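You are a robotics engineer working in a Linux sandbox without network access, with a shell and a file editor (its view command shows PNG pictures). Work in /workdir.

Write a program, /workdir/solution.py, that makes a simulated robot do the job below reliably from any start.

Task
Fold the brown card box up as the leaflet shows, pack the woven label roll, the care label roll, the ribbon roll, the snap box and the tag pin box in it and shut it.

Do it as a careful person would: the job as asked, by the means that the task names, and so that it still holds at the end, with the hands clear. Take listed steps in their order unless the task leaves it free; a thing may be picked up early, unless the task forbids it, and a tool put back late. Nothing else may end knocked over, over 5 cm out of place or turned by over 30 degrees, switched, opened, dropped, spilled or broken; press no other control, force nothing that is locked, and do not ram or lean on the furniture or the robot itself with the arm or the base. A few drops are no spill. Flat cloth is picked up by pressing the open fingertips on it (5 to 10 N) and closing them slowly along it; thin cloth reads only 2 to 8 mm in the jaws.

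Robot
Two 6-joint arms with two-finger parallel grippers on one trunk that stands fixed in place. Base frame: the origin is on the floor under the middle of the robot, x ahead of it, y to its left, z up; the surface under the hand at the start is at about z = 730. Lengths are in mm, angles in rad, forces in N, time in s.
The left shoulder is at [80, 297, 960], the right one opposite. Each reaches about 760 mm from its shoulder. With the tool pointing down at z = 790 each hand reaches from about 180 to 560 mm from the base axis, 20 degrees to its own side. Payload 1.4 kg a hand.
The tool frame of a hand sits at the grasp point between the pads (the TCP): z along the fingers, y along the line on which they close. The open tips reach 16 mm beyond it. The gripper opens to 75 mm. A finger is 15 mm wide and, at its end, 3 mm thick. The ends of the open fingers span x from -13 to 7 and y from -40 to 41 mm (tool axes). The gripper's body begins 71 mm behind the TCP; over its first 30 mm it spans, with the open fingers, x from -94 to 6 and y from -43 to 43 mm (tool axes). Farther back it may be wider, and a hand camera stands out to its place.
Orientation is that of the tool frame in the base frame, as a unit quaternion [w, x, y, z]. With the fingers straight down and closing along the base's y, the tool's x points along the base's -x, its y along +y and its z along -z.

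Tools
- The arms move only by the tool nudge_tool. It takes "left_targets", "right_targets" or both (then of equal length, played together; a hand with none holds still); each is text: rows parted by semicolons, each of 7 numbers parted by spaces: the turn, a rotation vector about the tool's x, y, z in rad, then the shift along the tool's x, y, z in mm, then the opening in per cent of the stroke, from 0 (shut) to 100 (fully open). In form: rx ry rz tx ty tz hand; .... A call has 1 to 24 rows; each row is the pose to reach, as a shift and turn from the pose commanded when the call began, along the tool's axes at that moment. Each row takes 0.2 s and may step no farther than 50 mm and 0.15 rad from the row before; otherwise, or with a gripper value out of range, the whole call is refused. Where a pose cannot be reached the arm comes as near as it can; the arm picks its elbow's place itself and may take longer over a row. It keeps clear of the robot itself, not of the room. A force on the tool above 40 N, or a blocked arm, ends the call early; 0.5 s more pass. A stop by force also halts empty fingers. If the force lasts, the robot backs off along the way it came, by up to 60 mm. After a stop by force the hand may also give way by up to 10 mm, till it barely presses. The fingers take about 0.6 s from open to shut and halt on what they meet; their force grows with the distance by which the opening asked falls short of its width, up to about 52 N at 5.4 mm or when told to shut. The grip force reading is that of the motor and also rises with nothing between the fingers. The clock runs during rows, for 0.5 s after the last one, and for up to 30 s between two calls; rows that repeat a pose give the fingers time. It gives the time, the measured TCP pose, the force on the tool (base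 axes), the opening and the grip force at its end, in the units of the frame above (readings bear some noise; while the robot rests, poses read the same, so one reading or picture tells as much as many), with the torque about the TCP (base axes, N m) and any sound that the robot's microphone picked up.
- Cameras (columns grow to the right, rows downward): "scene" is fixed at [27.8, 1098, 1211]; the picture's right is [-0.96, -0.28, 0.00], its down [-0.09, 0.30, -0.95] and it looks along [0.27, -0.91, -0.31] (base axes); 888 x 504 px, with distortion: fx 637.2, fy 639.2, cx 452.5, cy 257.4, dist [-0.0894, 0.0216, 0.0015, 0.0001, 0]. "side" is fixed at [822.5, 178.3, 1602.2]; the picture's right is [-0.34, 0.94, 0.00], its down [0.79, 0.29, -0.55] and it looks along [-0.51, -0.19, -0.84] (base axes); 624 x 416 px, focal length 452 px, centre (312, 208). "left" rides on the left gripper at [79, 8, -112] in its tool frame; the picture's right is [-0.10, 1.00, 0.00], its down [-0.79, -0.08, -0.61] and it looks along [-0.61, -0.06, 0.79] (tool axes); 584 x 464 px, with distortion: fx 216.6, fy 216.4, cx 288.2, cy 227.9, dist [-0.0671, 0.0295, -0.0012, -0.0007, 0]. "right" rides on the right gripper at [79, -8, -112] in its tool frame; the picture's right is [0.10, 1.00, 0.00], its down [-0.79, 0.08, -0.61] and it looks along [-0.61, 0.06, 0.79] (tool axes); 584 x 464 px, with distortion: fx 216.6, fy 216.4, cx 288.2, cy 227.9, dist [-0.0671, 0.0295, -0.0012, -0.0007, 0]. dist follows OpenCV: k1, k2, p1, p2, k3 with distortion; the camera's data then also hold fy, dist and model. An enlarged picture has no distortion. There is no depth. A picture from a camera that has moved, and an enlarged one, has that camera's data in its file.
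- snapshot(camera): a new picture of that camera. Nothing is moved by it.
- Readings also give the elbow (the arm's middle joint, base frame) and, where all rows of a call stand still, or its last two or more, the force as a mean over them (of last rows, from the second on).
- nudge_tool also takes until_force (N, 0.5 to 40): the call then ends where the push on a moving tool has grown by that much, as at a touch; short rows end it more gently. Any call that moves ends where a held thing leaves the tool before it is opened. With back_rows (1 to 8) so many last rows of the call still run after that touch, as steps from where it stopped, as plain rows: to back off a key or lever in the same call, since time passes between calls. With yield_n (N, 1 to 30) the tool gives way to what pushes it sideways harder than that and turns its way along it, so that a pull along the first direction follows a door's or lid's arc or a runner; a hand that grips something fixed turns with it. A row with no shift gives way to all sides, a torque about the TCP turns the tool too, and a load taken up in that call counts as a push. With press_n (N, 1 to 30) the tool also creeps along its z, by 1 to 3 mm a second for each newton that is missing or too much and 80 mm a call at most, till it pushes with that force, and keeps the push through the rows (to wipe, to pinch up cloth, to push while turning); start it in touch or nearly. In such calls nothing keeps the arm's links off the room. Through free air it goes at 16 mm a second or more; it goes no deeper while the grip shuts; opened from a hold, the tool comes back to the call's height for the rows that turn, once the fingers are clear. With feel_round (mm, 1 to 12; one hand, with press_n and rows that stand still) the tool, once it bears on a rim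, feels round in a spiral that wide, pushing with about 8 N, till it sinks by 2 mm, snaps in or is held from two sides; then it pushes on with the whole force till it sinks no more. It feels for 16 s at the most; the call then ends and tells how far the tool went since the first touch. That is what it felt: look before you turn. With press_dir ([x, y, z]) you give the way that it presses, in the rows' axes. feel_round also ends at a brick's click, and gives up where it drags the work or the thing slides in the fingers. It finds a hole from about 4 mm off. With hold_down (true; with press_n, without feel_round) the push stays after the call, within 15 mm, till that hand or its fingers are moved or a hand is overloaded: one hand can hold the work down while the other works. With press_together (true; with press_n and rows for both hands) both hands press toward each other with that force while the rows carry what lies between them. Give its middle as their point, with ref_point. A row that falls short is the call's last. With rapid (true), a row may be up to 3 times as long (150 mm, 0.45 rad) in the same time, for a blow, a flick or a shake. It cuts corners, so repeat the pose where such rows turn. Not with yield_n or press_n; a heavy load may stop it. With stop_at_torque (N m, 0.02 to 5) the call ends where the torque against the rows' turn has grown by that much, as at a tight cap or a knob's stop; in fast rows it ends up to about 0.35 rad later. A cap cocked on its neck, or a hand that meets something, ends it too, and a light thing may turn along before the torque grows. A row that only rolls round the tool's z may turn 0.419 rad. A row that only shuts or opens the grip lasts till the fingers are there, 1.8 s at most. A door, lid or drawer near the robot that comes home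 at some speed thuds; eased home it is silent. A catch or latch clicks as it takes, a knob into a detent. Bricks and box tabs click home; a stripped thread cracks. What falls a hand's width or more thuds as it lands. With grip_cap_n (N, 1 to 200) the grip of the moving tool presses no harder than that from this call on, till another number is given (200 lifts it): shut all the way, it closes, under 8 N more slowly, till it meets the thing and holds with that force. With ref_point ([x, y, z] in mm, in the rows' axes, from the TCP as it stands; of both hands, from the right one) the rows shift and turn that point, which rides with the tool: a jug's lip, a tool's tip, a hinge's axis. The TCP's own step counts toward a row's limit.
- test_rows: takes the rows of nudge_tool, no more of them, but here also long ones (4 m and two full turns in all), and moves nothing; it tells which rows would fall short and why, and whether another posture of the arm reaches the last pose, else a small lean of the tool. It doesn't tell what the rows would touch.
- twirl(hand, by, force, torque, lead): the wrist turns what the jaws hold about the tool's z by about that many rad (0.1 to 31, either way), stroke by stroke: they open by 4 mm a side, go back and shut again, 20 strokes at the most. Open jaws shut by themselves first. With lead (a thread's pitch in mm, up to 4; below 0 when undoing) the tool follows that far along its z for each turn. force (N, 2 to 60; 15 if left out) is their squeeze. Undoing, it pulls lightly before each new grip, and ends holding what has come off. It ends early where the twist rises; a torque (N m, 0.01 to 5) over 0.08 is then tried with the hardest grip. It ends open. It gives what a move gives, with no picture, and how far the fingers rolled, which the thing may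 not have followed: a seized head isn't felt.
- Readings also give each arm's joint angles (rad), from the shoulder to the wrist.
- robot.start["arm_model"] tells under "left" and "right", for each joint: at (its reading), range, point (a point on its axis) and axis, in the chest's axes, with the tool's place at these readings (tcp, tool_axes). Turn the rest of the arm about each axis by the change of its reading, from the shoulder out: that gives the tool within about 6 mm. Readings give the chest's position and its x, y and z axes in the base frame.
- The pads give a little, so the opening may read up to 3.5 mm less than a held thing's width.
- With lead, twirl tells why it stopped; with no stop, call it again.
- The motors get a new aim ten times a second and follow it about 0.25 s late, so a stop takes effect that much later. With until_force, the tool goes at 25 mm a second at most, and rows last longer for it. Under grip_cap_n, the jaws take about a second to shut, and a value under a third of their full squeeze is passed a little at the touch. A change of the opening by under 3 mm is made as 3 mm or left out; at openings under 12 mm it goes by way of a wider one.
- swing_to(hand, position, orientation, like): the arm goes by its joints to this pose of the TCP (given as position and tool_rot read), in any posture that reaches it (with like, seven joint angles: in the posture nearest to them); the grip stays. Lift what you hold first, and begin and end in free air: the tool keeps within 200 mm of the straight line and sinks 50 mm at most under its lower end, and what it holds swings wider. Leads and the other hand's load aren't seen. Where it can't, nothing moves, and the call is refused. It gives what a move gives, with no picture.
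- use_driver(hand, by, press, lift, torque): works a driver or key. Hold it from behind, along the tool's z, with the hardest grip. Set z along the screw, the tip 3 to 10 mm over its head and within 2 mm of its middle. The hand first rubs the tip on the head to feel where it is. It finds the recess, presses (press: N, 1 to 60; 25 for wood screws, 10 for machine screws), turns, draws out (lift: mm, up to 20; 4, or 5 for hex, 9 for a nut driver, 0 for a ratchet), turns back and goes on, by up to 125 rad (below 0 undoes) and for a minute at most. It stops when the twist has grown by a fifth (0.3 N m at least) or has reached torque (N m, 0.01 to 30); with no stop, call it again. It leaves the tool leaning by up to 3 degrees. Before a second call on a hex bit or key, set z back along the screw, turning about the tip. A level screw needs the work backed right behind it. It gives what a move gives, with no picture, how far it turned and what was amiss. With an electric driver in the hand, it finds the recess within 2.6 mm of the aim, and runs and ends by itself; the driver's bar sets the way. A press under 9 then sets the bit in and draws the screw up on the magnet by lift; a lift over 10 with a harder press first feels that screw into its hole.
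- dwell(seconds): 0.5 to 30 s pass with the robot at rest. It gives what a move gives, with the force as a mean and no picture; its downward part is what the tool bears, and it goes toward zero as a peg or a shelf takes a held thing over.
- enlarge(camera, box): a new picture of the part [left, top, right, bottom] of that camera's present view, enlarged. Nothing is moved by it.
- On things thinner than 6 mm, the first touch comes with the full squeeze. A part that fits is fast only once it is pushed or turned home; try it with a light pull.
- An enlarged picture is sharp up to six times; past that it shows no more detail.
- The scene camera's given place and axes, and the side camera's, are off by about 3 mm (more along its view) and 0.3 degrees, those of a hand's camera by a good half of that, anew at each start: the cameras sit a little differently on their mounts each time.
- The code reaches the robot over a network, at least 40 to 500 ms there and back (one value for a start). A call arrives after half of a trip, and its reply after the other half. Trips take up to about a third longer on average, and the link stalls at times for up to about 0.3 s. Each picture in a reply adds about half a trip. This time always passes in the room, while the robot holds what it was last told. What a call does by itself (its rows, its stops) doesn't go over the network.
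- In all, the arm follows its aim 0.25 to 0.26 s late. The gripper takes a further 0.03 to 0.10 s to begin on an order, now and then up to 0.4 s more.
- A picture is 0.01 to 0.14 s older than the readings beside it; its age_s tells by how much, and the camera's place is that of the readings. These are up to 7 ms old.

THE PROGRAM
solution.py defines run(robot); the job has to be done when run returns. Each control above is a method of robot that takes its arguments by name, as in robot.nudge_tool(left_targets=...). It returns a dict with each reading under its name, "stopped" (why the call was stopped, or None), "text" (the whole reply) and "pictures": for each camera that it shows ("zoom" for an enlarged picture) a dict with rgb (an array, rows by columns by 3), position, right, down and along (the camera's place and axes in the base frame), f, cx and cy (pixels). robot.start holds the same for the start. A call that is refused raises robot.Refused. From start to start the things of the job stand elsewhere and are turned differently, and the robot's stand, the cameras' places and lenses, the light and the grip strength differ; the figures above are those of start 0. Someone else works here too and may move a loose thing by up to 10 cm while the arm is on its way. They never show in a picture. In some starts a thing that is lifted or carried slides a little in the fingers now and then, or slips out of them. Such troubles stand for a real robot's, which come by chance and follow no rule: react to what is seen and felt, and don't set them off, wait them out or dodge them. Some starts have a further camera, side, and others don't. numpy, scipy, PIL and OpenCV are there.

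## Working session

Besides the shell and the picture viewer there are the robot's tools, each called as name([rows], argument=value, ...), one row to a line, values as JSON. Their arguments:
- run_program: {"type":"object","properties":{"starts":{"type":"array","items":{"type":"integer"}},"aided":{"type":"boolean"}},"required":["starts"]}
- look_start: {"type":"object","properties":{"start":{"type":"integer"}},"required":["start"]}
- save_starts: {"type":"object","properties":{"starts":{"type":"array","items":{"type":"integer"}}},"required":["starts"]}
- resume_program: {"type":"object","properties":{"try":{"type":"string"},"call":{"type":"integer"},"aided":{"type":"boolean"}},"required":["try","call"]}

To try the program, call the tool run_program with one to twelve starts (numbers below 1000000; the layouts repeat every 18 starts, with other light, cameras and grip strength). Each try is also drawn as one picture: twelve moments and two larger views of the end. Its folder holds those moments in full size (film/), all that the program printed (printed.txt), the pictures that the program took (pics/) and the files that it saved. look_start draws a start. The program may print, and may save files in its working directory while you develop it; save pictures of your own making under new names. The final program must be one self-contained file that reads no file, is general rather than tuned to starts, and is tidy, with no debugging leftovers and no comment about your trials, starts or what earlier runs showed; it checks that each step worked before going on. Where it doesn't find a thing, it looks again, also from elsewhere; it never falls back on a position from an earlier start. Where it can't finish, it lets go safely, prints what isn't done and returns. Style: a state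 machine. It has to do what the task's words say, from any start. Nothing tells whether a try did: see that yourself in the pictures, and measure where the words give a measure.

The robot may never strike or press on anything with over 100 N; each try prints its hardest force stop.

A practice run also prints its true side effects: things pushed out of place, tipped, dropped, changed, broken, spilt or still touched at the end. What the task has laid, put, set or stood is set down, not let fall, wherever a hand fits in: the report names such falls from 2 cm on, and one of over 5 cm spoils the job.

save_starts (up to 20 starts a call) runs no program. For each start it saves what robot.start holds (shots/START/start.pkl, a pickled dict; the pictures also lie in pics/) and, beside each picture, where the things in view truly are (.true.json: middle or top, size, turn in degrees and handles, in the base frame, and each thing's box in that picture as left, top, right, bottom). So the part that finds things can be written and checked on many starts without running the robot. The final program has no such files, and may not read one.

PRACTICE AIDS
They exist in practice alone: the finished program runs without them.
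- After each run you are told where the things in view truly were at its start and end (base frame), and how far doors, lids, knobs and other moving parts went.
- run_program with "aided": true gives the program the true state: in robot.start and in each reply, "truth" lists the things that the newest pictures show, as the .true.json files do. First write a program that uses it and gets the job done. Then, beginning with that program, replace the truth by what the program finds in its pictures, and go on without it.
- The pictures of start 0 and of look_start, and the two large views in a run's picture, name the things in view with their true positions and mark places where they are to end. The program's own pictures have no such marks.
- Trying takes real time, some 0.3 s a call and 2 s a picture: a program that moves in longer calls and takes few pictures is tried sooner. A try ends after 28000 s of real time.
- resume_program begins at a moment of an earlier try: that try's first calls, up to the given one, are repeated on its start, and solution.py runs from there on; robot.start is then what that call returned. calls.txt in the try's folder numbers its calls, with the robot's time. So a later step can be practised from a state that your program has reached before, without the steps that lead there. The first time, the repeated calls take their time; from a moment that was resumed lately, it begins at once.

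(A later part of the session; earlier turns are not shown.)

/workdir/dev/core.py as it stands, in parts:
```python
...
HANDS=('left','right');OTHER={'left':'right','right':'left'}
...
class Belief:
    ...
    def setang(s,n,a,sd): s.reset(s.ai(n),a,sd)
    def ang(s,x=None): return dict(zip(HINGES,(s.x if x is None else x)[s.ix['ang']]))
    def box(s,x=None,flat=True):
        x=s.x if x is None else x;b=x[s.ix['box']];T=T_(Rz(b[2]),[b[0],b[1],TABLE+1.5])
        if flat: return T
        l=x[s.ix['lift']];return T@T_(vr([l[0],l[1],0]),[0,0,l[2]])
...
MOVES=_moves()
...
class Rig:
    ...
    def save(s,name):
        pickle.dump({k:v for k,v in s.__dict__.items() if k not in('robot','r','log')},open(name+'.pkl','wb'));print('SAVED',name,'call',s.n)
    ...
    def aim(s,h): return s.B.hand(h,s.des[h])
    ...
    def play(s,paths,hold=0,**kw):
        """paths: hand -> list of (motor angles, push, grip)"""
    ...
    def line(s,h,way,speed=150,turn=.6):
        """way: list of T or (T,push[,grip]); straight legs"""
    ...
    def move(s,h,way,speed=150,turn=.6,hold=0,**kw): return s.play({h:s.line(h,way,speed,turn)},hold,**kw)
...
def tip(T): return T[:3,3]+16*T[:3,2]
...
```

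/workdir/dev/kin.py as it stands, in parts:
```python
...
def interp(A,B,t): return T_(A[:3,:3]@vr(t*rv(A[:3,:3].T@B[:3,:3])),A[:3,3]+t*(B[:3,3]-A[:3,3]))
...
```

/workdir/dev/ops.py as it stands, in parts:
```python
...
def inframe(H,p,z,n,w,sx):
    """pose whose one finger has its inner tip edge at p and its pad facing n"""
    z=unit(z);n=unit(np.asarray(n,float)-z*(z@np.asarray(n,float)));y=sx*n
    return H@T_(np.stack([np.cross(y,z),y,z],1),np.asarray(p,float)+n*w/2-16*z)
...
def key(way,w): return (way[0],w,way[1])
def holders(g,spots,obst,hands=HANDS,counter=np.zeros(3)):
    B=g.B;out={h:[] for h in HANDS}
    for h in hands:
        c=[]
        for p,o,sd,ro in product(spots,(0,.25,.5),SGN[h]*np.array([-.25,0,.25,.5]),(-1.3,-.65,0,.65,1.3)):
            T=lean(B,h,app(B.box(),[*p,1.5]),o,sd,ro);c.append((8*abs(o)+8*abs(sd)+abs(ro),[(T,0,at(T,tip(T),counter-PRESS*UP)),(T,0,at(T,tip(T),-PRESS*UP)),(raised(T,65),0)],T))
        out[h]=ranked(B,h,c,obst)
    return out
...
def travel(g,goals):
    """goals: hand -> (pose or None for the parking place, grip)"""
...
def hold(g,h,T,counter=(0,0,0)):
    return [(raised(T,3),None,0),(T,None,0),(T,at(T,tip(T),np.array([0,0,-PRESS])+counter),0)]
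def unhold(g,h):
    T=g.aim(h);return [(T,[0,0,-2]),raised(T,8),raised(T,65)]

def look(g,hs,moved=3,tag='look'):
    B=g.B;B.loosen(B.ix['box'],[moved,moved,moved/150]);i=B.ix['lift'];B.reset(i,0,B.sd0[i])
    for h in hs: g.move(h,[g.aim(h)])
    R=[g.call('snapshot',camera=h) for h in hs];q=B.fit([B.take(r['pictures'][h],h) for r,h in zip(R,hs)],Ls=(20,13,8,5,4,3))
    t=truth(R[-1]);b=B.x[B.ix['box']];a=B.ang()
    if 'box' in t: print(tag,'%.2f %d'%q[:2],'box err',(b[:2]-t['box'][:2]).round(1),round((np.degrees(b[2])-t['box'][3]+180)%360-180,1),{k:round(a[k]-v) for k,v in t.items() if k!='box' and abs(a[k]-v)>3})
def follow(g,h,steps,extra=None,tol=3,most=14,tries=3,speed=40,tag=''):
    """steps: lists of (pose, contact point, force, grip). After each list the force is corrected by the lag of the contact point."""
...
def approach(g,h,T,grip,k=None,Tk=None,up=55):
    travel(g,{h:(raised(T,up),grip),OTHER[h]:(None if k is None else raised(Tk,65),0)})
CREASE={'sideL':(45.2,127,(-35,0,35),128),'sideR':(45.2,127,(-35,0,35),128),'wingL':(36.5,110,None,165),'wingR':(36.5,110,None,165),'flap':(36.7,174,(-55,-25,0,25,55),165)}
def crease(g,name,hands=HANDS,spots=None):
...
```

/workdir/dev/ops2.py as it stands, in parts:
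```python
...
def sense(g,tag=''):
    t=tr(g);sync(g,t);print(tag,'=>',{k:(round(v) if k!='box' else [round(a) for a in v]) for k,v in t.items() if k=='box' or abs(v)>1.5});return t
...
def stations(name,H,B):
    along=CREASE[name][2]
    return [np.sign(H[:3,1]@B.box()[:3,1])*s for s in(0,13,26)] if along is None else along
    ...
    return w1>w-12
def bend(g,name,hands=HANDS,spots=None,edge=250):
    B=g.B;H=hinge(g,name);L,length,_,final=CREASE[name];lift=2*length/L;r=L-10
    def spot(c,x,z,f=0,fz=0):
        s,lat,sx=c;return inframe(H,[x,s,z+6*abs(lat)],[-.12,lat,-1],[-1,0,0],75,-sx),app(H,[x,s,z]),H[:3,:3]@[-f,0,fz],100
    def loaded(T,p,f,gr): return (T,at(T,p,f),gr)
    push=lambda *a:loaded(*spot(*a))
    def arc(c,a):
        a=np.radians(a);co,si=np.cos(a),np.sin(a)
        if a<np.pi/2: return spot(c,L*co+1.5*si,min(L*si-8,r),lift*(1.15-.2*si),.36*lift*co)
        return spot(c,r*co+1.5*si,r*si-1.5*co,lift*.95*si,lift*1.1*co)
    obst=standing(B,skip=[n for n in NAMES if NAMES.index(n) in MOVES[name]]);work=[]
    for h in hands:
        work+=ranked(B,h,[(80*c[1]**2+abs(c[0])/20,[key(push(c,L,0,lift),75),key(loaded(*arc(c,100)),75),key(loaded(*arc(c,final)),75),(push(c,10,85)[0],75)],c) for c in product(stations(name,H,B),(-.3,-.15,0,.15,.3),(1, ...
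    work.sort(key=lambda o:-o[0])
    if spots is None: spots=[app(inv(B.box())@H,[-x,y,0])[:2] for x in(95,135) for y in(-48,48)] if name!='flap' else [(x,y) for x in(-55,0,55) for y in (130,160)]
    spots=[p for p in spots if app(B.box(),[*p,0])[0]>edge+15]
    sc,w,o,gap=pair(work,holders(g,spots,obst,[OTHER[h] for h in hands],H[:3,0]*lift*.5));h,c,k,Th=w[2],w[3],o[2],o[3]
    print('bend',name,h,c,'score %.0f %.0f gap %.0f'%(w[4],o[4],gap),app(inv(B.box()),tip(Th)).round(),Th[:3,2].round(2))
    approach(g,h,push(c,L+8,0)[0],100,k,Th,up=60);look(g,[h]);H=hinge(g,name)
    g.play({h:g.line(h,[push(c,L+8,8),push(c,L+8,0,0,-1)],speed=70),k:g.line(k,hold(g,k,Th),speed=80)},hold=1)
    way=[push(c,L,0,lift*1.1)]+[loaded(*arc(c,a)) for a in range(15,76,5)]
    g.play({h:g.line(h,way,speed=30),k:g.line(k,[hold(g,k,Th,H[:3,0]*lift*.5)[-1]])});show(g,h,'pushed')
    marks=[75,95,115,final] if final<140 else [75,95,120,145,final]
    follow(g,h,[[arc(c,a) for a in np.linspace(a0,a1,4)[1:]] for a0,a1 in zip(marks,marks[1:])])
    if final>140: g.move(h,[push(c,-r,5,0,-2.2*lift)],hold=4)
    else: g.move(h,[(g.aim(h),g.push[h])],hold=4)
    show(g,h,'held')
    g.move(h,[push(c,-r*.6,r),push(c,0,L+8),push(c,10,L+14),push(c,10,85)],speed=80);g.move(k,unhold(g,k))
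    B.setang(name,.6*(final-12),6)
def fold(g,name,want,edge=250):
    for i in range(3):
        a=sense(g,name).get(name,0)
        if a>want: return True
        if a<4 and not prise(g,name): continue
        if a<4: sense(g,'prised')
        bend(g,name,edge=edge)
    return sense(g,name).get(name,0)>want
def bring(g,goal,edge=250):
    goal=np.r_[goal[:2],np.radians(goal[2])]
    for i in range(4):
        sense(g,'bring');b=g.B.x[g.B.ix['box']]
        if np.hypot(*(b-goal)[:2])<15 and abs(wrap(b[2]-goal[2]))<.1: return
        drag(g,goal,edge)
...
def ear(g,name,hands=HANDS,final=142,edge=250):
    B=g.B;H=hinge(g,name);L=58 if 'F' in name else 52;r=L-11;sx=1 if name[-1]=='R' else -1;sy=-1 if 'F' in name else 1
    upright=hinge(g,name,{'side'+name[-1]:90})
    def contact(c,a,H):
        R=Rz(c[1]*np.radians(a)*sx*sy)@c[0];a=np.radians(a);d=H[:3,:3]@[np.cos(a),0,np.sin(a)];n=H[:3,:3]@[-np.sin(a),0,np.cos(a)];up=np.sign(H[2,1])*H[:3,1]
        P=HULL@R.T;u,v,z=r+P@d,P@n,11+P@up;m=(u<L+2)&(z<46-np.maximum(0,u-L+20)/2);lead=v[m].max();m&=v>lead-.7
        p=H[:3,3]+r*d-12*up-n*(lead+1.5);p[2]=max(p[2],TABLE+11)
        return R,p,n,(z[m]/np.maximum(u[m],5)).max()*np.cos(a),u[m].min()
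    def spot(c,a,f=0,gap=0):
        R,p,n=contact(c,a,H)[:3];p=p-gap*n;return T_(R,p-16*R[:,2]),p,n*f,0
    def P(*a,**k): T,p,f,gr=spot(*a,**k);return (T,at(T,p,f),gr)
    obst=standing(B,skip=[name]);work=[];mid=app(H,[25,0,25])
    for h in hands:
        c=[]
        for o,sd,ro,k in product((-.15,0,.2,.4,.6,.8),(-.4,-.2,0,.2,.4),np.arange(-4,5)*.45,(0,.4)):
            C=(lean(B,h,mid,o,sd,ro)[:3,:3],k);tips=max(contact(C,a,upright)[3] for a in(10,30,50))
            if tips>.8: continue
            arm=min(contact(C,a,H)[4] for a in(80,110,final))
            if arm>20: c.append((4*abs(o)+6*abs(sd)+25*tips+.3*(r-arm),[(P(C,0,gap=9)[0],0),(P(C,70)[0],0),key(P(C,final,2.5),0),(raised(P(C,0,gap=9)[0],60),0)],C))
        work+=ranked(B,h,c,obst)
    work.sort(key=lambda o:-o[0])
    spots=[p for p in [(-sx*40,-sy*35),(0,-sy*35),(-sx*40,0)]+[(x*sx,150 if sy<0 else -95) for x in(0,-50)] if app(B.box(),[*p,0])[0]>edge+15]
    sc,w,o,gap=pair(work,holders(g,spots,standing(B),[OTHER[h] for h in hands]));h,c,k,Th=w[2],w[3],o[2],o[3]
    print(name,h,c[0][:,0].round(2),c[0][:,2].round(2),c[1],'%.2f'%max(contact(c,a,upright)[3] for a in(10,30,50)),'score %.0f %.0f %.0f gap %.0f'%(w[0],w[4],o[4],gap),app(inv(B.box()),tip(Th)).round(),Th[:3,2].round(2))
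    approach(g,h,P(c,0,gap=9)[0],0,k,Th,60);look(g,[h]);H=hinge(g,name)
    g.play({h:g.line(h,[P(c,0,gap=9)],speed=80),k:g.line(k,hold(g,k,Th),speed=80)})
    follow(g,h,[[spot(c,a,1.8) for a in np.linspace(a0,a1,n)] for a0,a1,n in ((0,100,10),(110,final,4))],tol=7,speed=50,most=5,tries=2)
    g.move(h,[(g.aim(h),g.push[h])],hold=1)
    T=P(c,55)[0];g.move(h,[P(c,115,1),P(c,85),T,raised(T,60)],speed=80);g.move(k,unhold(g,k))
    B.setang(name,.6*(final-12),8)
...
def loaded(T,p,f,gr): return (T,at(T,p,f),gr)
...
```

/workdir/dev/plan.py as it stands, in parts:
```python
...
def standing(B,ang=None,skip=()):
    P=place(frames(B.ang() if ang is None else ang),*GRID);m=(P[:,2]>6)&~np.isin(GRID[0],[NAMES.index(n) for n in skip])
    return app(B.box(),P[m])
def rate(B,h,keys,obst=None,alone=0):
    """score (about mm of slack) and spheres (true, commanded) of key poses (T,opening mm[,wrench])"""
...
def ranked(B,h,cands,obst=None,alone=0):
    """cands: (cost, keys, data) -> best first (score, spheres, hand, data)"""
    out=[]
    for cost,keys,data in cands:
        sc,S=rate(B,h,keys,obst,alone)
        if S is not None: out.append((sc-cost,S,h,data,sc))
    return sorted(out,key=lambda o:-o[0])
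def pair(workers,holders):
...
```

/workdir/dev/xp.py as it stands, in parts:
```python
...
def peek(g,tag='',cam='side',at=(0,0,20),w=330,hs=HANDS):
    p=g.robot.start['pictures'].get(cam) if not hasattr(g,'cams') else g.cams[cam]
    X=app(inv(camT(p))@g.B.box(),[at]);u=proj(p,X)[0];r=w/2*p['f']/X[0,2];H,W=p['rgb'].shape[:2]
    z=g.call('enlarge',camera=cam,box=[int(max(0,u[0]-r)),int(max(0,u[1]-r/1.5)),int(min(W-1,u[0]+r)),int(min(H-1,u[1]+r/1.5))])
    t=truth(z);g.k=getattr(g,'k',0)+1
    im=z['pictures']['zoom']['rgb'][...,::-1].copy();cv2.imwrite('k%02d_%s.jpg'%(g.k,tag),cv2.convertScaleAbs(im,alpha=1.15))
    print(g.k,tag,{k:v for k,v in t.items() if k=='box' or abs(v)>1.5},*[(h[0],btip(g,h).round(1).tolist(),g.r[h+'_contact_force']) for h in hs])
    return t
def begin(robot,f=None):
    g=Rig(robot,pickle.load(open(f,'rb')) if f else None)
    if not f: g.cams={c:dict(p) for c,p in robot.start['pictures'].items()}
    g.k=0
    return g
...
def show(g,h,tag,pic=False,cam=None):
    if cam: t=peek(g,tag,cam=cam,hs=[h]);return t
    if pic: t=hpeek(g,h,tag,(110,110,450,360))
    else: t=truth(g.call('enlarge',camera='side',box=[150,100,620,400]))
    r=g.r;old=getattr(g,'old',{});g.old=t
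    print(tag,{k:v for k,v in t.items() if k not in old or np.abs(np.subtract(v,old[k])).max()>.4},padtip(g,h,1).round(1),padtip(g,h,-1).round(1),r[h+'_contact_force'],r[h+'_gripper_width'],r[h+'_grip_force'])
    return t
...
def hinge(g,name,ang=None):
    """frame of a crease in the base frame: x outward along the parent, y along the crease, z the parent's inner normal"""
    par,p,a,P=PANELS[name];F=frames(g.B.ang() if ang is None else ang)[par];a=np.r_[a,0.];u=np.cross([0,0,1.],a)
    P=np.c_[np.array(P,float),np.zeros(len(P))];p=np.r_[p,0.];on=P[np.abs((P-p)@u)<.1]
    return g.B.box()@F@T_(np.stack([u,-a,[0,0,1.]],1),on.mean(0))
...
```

View /workdir/v/a.png

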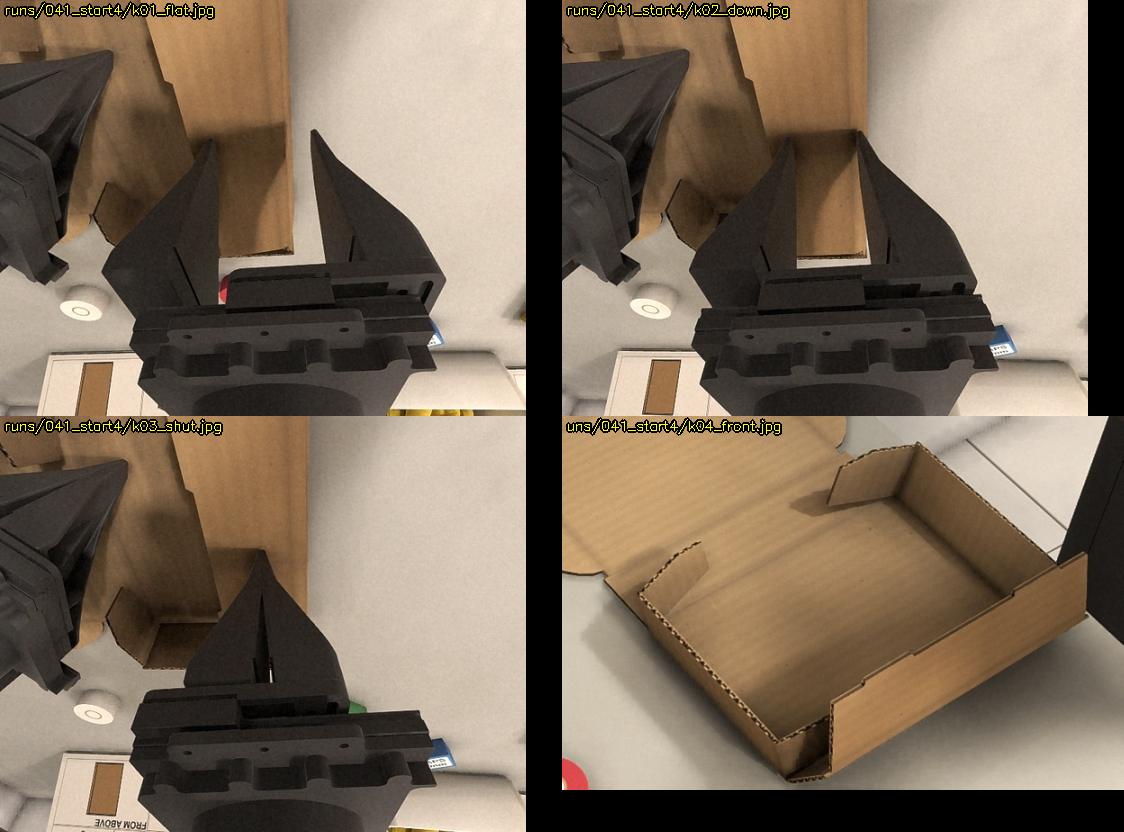

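```bash
cd /workdir
sed -E "s/'//g; s/ +/ /g; s/\[ /[/g" runs/030_start4/printed.txt | cut -c1-170 | sed -n '1,32p' | sed -E 's/ \[[-0-9. ]+\] \[[-0-9. ]+\] \[/ [/'; ls runs/030_start4
```

```text
sideL left (35, -0.15, -1) score 6 25 gap 43 [38. 48. 2.] [0.2 0.2 -1. ]
pinch {box: [381.0, 28.0, 731.0, 177.0, 0], sideL: 0.1, earFL: 0.0, front: 0.0, earBL: 0.1, top: -0.0, inner: -0.0, back: 0.0, wingL: 0.0, sideR: -0.0} [-137.4 -38. -4. ]
pivot {box: [380.0, 28.0, 731.0, 178.0, 0], sideL: 9.1} [2.1, -0.5, 15.0] 43.2 0.0
creased {box: [379.0, 28.0, 732.0, 178.0, 0]} [-5.7, 0.4, 0.4] 75.0 0.1
pushed {box: [379.0, 28.0, 731.0, 178.0, 0], sideL: 87.0, earBR: 0.4, lid: -0.0} [8.3, -0.6, 1.3] 75.0 0.2
140 {sideL: 136.1, earFL: -3.1} [4.8, 0.6, 5.2] 75.0 0.0
a150 139 {sideL: 137.7, earFL: -6.2} [2.9, 0.6, 8.0] 75.0 0.2
a160 142 {sideL: 138.7, earFL: -8.8} [3.4, 1.4, 8.8] 75.0 0.1
a170 142 {} [1.7, 1.4, 10.4] 75.0 0.0
a180 144 {sideL: 137.6, earFL: -7.9} [1.3, 2.1, 11.6] 75.0 0.1
a190 149 {sideL: 137.2, earFL: -6.9, earBL: -6.8} [0.6, 2.5, 14.7] 75.0 0.0
rest {box: [379.0, 29.0, 731.0, 179.0, 0], sideL: 80.6, earFL: -1.1, earBL: -1.2, lid: -0.3} [-0.3, -1.0, -1.4] 75.0 0.1
SAVED s1 call 42
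sideR right (35, -0.15, 1) score 16 24 gap 20 [-38. -48. 2.] [0.1 -0.6 -0.8]
pinch {box: [377.0, 29.0, 731.0, 179.0, 0], wingR: 0.0, earFR: -0.0} [-8.7, 0.6, 19.1] 72.3 11.0
pivot {box: [378.0, 29.0, 731.0, 179.0, 0], sideR: 33.2} [-6.1, 1.6, 20.1] 68.1 10.0
creased {sideR: 11.3} [2.7, 3.1, -1.0] 75.0 0.1
pushed {box: [378.0, 28.0, 731.0, 179.0, 0], sideR: 101.4, earFL: -1.1, inner: -0.0} [-6.2, -4.5, 1.1] 75.0 0.1
140 {sideR: 137.8, earBR: -6.4, earFR: -6.4} [-5.9, -1.9, 7.0] 75.0 0.3
a150 140 {box: [379.0, 28.0, 731.0, 179.0, 0], sideR: 140.8, earBR: -12.5, earFR: -12.6} [-5.5, -2.5, 9.1] 75.0 0.0
a160 143 {sideR: 143.9, earBR: -20.2, earFR: -20.3} [-6.2, -3.8, 12.9] 75.0 0.4
a170 147 {sideR: 146.5, earBR: -27.3, earFR: -27.4} [-4.5, -2.3, 14.2] 75.0 0.1
a180 151 {sideR: 150.8, earBR: -41.6, earFR: -41.6} [-3.0, -2.5, 18.9] 75.0 0.2
a190 163 {earBR: -76.2, sideR: 160.3, earFR: -76.2} [-0.8, -0.3, 17.8] 75.0 0.1
rest {sideR: 90.4, earBR: -37.3, earFR: -37.3} [-0.6, -0.2, -1.9] 75.0 0.1
SAVED sides call 69
wingL right (np.float64(-30.0), 0, 1) score 14 25 gap 40 [42. 125. 2.] [0.1 -0.2 -1. ]
pinch {box: [380.0, 27.0, 732.0, 179.0, 0], wingL: 0.2, lid: 0.1, earBL: -1.1, flap: 0.5, wingR: 0.0} [4.9, -0.5, 19.9] 53.4 13.8
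pivot {box: [380.0, 26.0, 732.0, 179.0, 0], wingL: 8.2} [1.1, -0.9, 14.2] 15.6 0.0
creased {} [-3.2, -1.4, 0.6] 75.0 0.1
pushed {box: [381.0, 25.0, 732.0, 178.0, 0], wingL: 71.2, sideR: 90.0} [7.6, -0.5, 0.0] 75.0 0.1
140 {wingL: 85.7} [7.4, -1.1, 1.9] 75.0 0.2
calls.txt
film
film.png
lid.pkl
pics
printed.txt
s1.pkl
sides.pkl
solution.py
```

```bash
cd /workdir
python3 - <<'E'
s=open('dev/ops2.py').read()
a=s.index("def bend(");b=s.index("def fold(")
s=s[:a]+'''def bend(g,name,hands=HANDS,spots=None,edge=250):
    B=g.B;H=hinge(g,name);L,length,_,final=CREASE[name];lift=2*length/L;r=L-9;side='side' in name;a0=max(10,B.ang()[name])
    def spot(c,x,z,f=0,fz=0):
        s,lat,sx=c;return inframe(H,[x,s,z+6*abs(lat)],[-.12,lat,-1],[-1,0,0],75,-sx),app(H,[x,s,z]),H[:3,:3]@[-f,0,fz],100
    push=lambda *a:loaded(*spot(*a))
    def arc(c,a):
        n=lift*np.interp(a,[132,150],[1.05,3.2 if side else 1.3]);a=np.radians(a);co,si=np.cos(a),np.sin(a)
        if a<np.pi/2: return spot(c,L*co+1.5*si,min(L*si-8,r),lift*(1.15-.2*si),.36*lift*co)
        return spot(c,r*co+1.5*si,r*si-1.5*co,n*si*(.9 if a<2.3 else .6),n*co)
    x0=L*np.cos(np.radians(a0))+9;z0=max(0,min(r,L*np.sin(np.radians(a0))-12))
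    A=B.ang();A[name]=final;A.update({'ear'+e+name[-1]:-76 for e in'FB' if side})
    obst=standing(B,skip=[n for n in NAMES if NAMES.index(n) in MOVES[name]]);late=standing(B,A,skip=[name]);work=[]
    for h in hands:
        work+=ranked(B,h,[(80*c[1]**2+abs(c[0])/20,[key(push(c,x0,z0,lift),75),key(loaded(*arc(c,100)),75),key(loaded(*arc(c,final)),75),(push(c,10,85)[0],75)],c) for c in product(stations(name,H,B),(-.3,-.15,0,.15,.3),(1,-1)) if rate(B,h,[(arc(c,final)[0],75)],late)[0]>3],obst)
    work.sort(key=lambda o:-o[0])
    if spots is None: spots=[app(inv(B.box())@H,[-x,y,0])[:2] for x in(95,135) for y in(-48,48)] if name!='flap' else [(x,y) for x in(-55,0,55) for y in (130,160)]
    spots=[p for p in spots if app(B.box(),[*p,0])[0]>edge+15]
    sc,w,o,gap=pair(work,holders(g,spots,obst,[OTHER[h] for h in hands],H[:3,0]*lift*.5));h,c,k,Th=w[2],w[3],o[2],o[3]
    print('bend',name,h,c,'score %.0f %.0f gap %.0f'%(w[4],o[4],gap),app(inv(B.box()),tip(Th)).round(),Th[:3,2].round(2))
    approach(g,h,push(c,x0,z0)[0],100,k,Th,up=60);look(g,[h]);H=hinge(g,name)
    g.play({h:g.line(h,[push(c,x0,z0+8),push(c,x0,z0,0,-(z0==0))],speed=70),k:g.line(k,hold(g,k,Th),speed=80)},hold=1)
    way=[push(c,x0-9,z0,lift*1.1)]*(a0<40)+[loaded(*arc(c,a)) for a in np.arange(min(70,a0+5),76,5)]
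    g.play({h:g.line(h,way,speed=30),k:g.line(k,[hold(g,k,Th,H[:3,0]*lift*.5)[-1]])});show(g,h,'pushed')
    marks=[75,100,125,145,final]
    follow(g,h,[[arc(c,a) for a in np.linspace(a0,a1,4)[1:]] for a0,a1 in zip(marks,marks[1:])],tol=3 if side else 6)
    if not side: g.move(h,[push(c,-r,5,0,-2.2*lift)],hold=4)
    else: g.move(h,[(g.aim(h),g.push[h])],hold=4)
    show(g,h,'held')
    g.move(h,[push(c,-r*.6,r),push(c,0,L+8),push(c,10,L+14),push(c,10,85)],speed=80);g.move(k,unhold(g,k))
    B.setang(name,.6*(final-12),6)
'''+s[b:]
s=s.replace("    upright=hinge(g,name,{'side'+name[-1]:90})","    upright=hinge(g,name,{'side'+name[-1]:90});a0=B.ang()[name]")
s=s.replace("P(C,0,gap=9)","P(C,a0,gap=9)").replace("P(c,0,gap=9)","P(c,a0,gap=9)").replace("for a0,a1,n in ((0,100,10),(110,final,4))]","for a0,a1,n in ((a0,100,12),(110,final,4))]")
open('dev/ops2.py','w').write(s)
s=open('dev/ops.py').read()
s=s.replace("(-35,0,35),128)","(-25,0,25),158)")
open('dev/ops.py','w').write(s)
E
cat > solution.py <<'E'
import sys;sys.path.insert(0,'/workdir/dev')
from ops2 import *
def run(robot):
    g=begin(robot,'/workdir/runs/034_start4/sides.pkl')
    bend(g,'sideL');sense(g);bring(g,(400,15,182));bend(g,'sideR');travel(g,{h:(None,0) for h in HANDS});sense(g);g.save('sides')
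    for n in ('earFR','earBR','earFL','earBL'):
        ear(g,n);sense(g,n)
    travel(g,{h:(None,0) for h in HANDS});sense(g);peek(g,'ears');g.save('ears')
E
python3 dev/dry.py 4
```

```text
bend sideL right (-25, 0.3, -1) score 25 6 gap 23 [ 38. -48.   2.] [ 0.2 -0.5 -0.9]
look 1.00 100 box err [-11. -14.] 5.0 {'sideR': 78, 'sideL': 75}

Traceback (most recent call last):
  File "/workdir/dev/dry.py", line 44, in <module>
    with contextlib.redirect_stdout(o): runpy.run_path('/workdir/solution.py')['run'](f)
                                        ~~~~~~~~~~~~~~~~~~~~~~~~~~~~~~~~~~~~~~~~~~~~~^^^
  File "/workdir/solution.py", line 5, in run
    bend(g,'sideL');sense(g);bring(g,(400,15,182));bend(g,'sideR');travel(g,{h:(None,0) for h in HANDS});sense(g);g.save('sides')
    ~~~~^^^^^^^^^^^
  File "/workdir/dev/ops2.py", line 77, in bend
    g.play({h:g.line(h,[push(c,x0,z0+8),push(c,x0,z0,0,-(z0==0))],speed=70),k:g.line(k,hold(g,k,Th),speed=80)},hold=1)
                                                       ^^^^^^^^
TypeError: The numpy boolean negative, the `-` operator, is not supported, use the `~` operator or the logical_not function instead.
```

resume_program(try="034_start4", call=157, aided=true)

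```text
start 4: the program crashed; ended at 223 s after 4 calls; force stops 0; side effects: none; picture: runs/042_start4/film.png
truly, at the start (base frame, mm): brown card box middle [379.0, 28.0, 731.0], turned 177.0 degrees; woven label roll middle [491.0, -284.0, 739.0], turned 12.0 degrees; brown card box inside top [379.0, 26.0, 733.0], turned 177.0 degrees; care label roll middle [602.0, -163.0, 740.0], turned -83.0 degrees; ribbon roll middle [576.0, 24.0, 738.0], turned -171.0 degrees; snap box middle [693.0, 242.0, 740.0], turned 122.0 degrees; tag pin box middle [600.0, 123.0, 740.0], turned -125.0 degrees; brown card box wall top middle [384.0, 143.0, 731.0], turned to -0.0 degrees (shut 90.0, open 0.0); brown card box inner wall middle [386.0, 168.0, 731.0], turned to 0.0 degrees (shut 90.0, open 0.0); brown card box front wall middle [383.0, 117.0, 731.0], turned to -0.0 degrees (shut 90.0, open 0.0); brown card box right front ear middle [264.0, 125.0, 731.0], turned to -0.0 degrees (shut 90.0, open 0.0); brown card box left front ear middle [502.0, 114.0, 731.0], turned to -0.0 degrees (shut 90.0, open 0.0); brown card box right side middle [260.0, 33.0, 731.0], turned to 0.0 degrees (shut 90.0, open 0.0); brown card box left side middle [498.0, 22.0, 731.0], turned to 0.0 degrees (shut 90.0, open 0.0); brown card box back wall middle [375.0, -62.0, 731.0], turned to -0.0 degrees (shut 90.0, open 0.0); brown card box right back ear middle [256.0, -56.0, 731.0], turned to 0.0 degrees (shut 90.0, open 0.0)
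truly, at the end (base frame, mm): brown card box middle [368.0, 14.0, 731.0], turned -178.0 degrees; woven label roll middle [491.0, -284.0, 739.0], turned 12.0 degrees; brown card box inside top [368.0, 12.0, 733.0], turned -178.0 degrees; care label roll middle [602.0, -163.0, 740.0], turned -83.0 degrees; ribbon roll middle [583.0, 23.0, 738.0], turned -173.0 degrees; snap box middle [693.0, 242.0, 740.0], turned 122.0 degrees; tag pin box middle [600.0, 123.0, 740.0], turned -125.0 degrees; brown card box right front ear middle [263.0, 102.0, 753.0], turned to -0.5 degrees (shut 90.0, open 0.0); brown card box front wall middle [365.0, 103.0, 732.0], turned to 0.1 degrees (shut 90.0, open 0.0); brown card box left side middle [470.0, 18.0, 753.0], turned to 74.8 degrees (shut 90.0, open 0.0); brown card box right side middle [266.0, 11.0, 754.0], turned to 77.8 degrees (shut 90.0, open 0.0); brown card box wall top middle [364.0, 129.0, 732.0], turned to -0.0 degrees (shut 90.0, open 0.0); brown card box left back ear middle [473.0, -71.0, 753.0], turned to 0.2 degrees (shut 90.0, open 0.0); brown card box inner wall middle [363.0, 155.0, 732.0], turned to -0.0 degrees (shut 90.0, open 0.0); brown card box back wall middle [371.0, -75.0, 732.0], turned to 0.1 degrees (shut 90.0, open 0.0); brown card box left front ear middle [467.0, 109.0, 753.0], turned to 0.3 degrees (shut 90.0, open 0.0)
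truly, parts that move: brown card box wall top turns from 90 (shut) to 0 (open) degrees: -0 at the start, -0 to -0 on the way, -0 at the end; brown card box inner wall turns from 90 (shut) to 0 (open) degrees: 0 at the start, 0 to 0 on the way, -0 at the end; brown card box front wall turns from 90 (shut) to 0 (open) degrees: -0 at the start, -0 to 0.1 on the way, 0.1 at the end; brown card box right front ear turns from 90 (shut) to 0 (open) degrees: -0 at the start, -0.5 to -0 on the way, -0.5 at the end; brown card box left front ear turns from 90 (shut) to 0 (open) degrees: -0 at the start, -0 to 0.3 on the way, 0.3 at the end; brown card box right side turns from 90 (shut) to 0 (open) degrees: 0 at the start, 0 to 77.8 on the way, 77.8 at the end; brown card box left side turns from 90 (shut) to 0 (open) degrees: 0 at the start, 0 to 74.8 on the way, 74.8 at the end; brown card box back wall turns from 90 (shut) to 0 (open) degrees: -0 at the start, -0 to 0.1 on the way, 0.1 at the end
bend sideL right (-25, 0.3, -1) score 25 6 gap 23 [ 38. -48.   2.] [ 0.2 -0.5 -0.9]
look 1.01 114 box err [-2.5  2.2] -0.4 {}
Traceback (most recent call last):
  File "solution.py", line 5, in run
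    bend(g,'sideL');sense(g);bring(g,(400,15,182));bend(g,'sideR');travel(g,{h:(None,0) for h in HANDS});sense(g);g.save('sides')
    ~~~~^^^^^^^^^^^
  File "/workdir/dev/ops2.py", line 77, in bend
    g.play({h:g.line(h,[push(c,x0,z0+8),push(c,x0,z0,0,-(z0==0))],speed=70),k:g.line(k,hold(g,k,Th),speed=80)},hold=1)
                                                       ^^^^^^^^
TypeError: The numpy boolean negative, the `-` operator, is not supported, use the `~` operator or the logical_not function instead.
```

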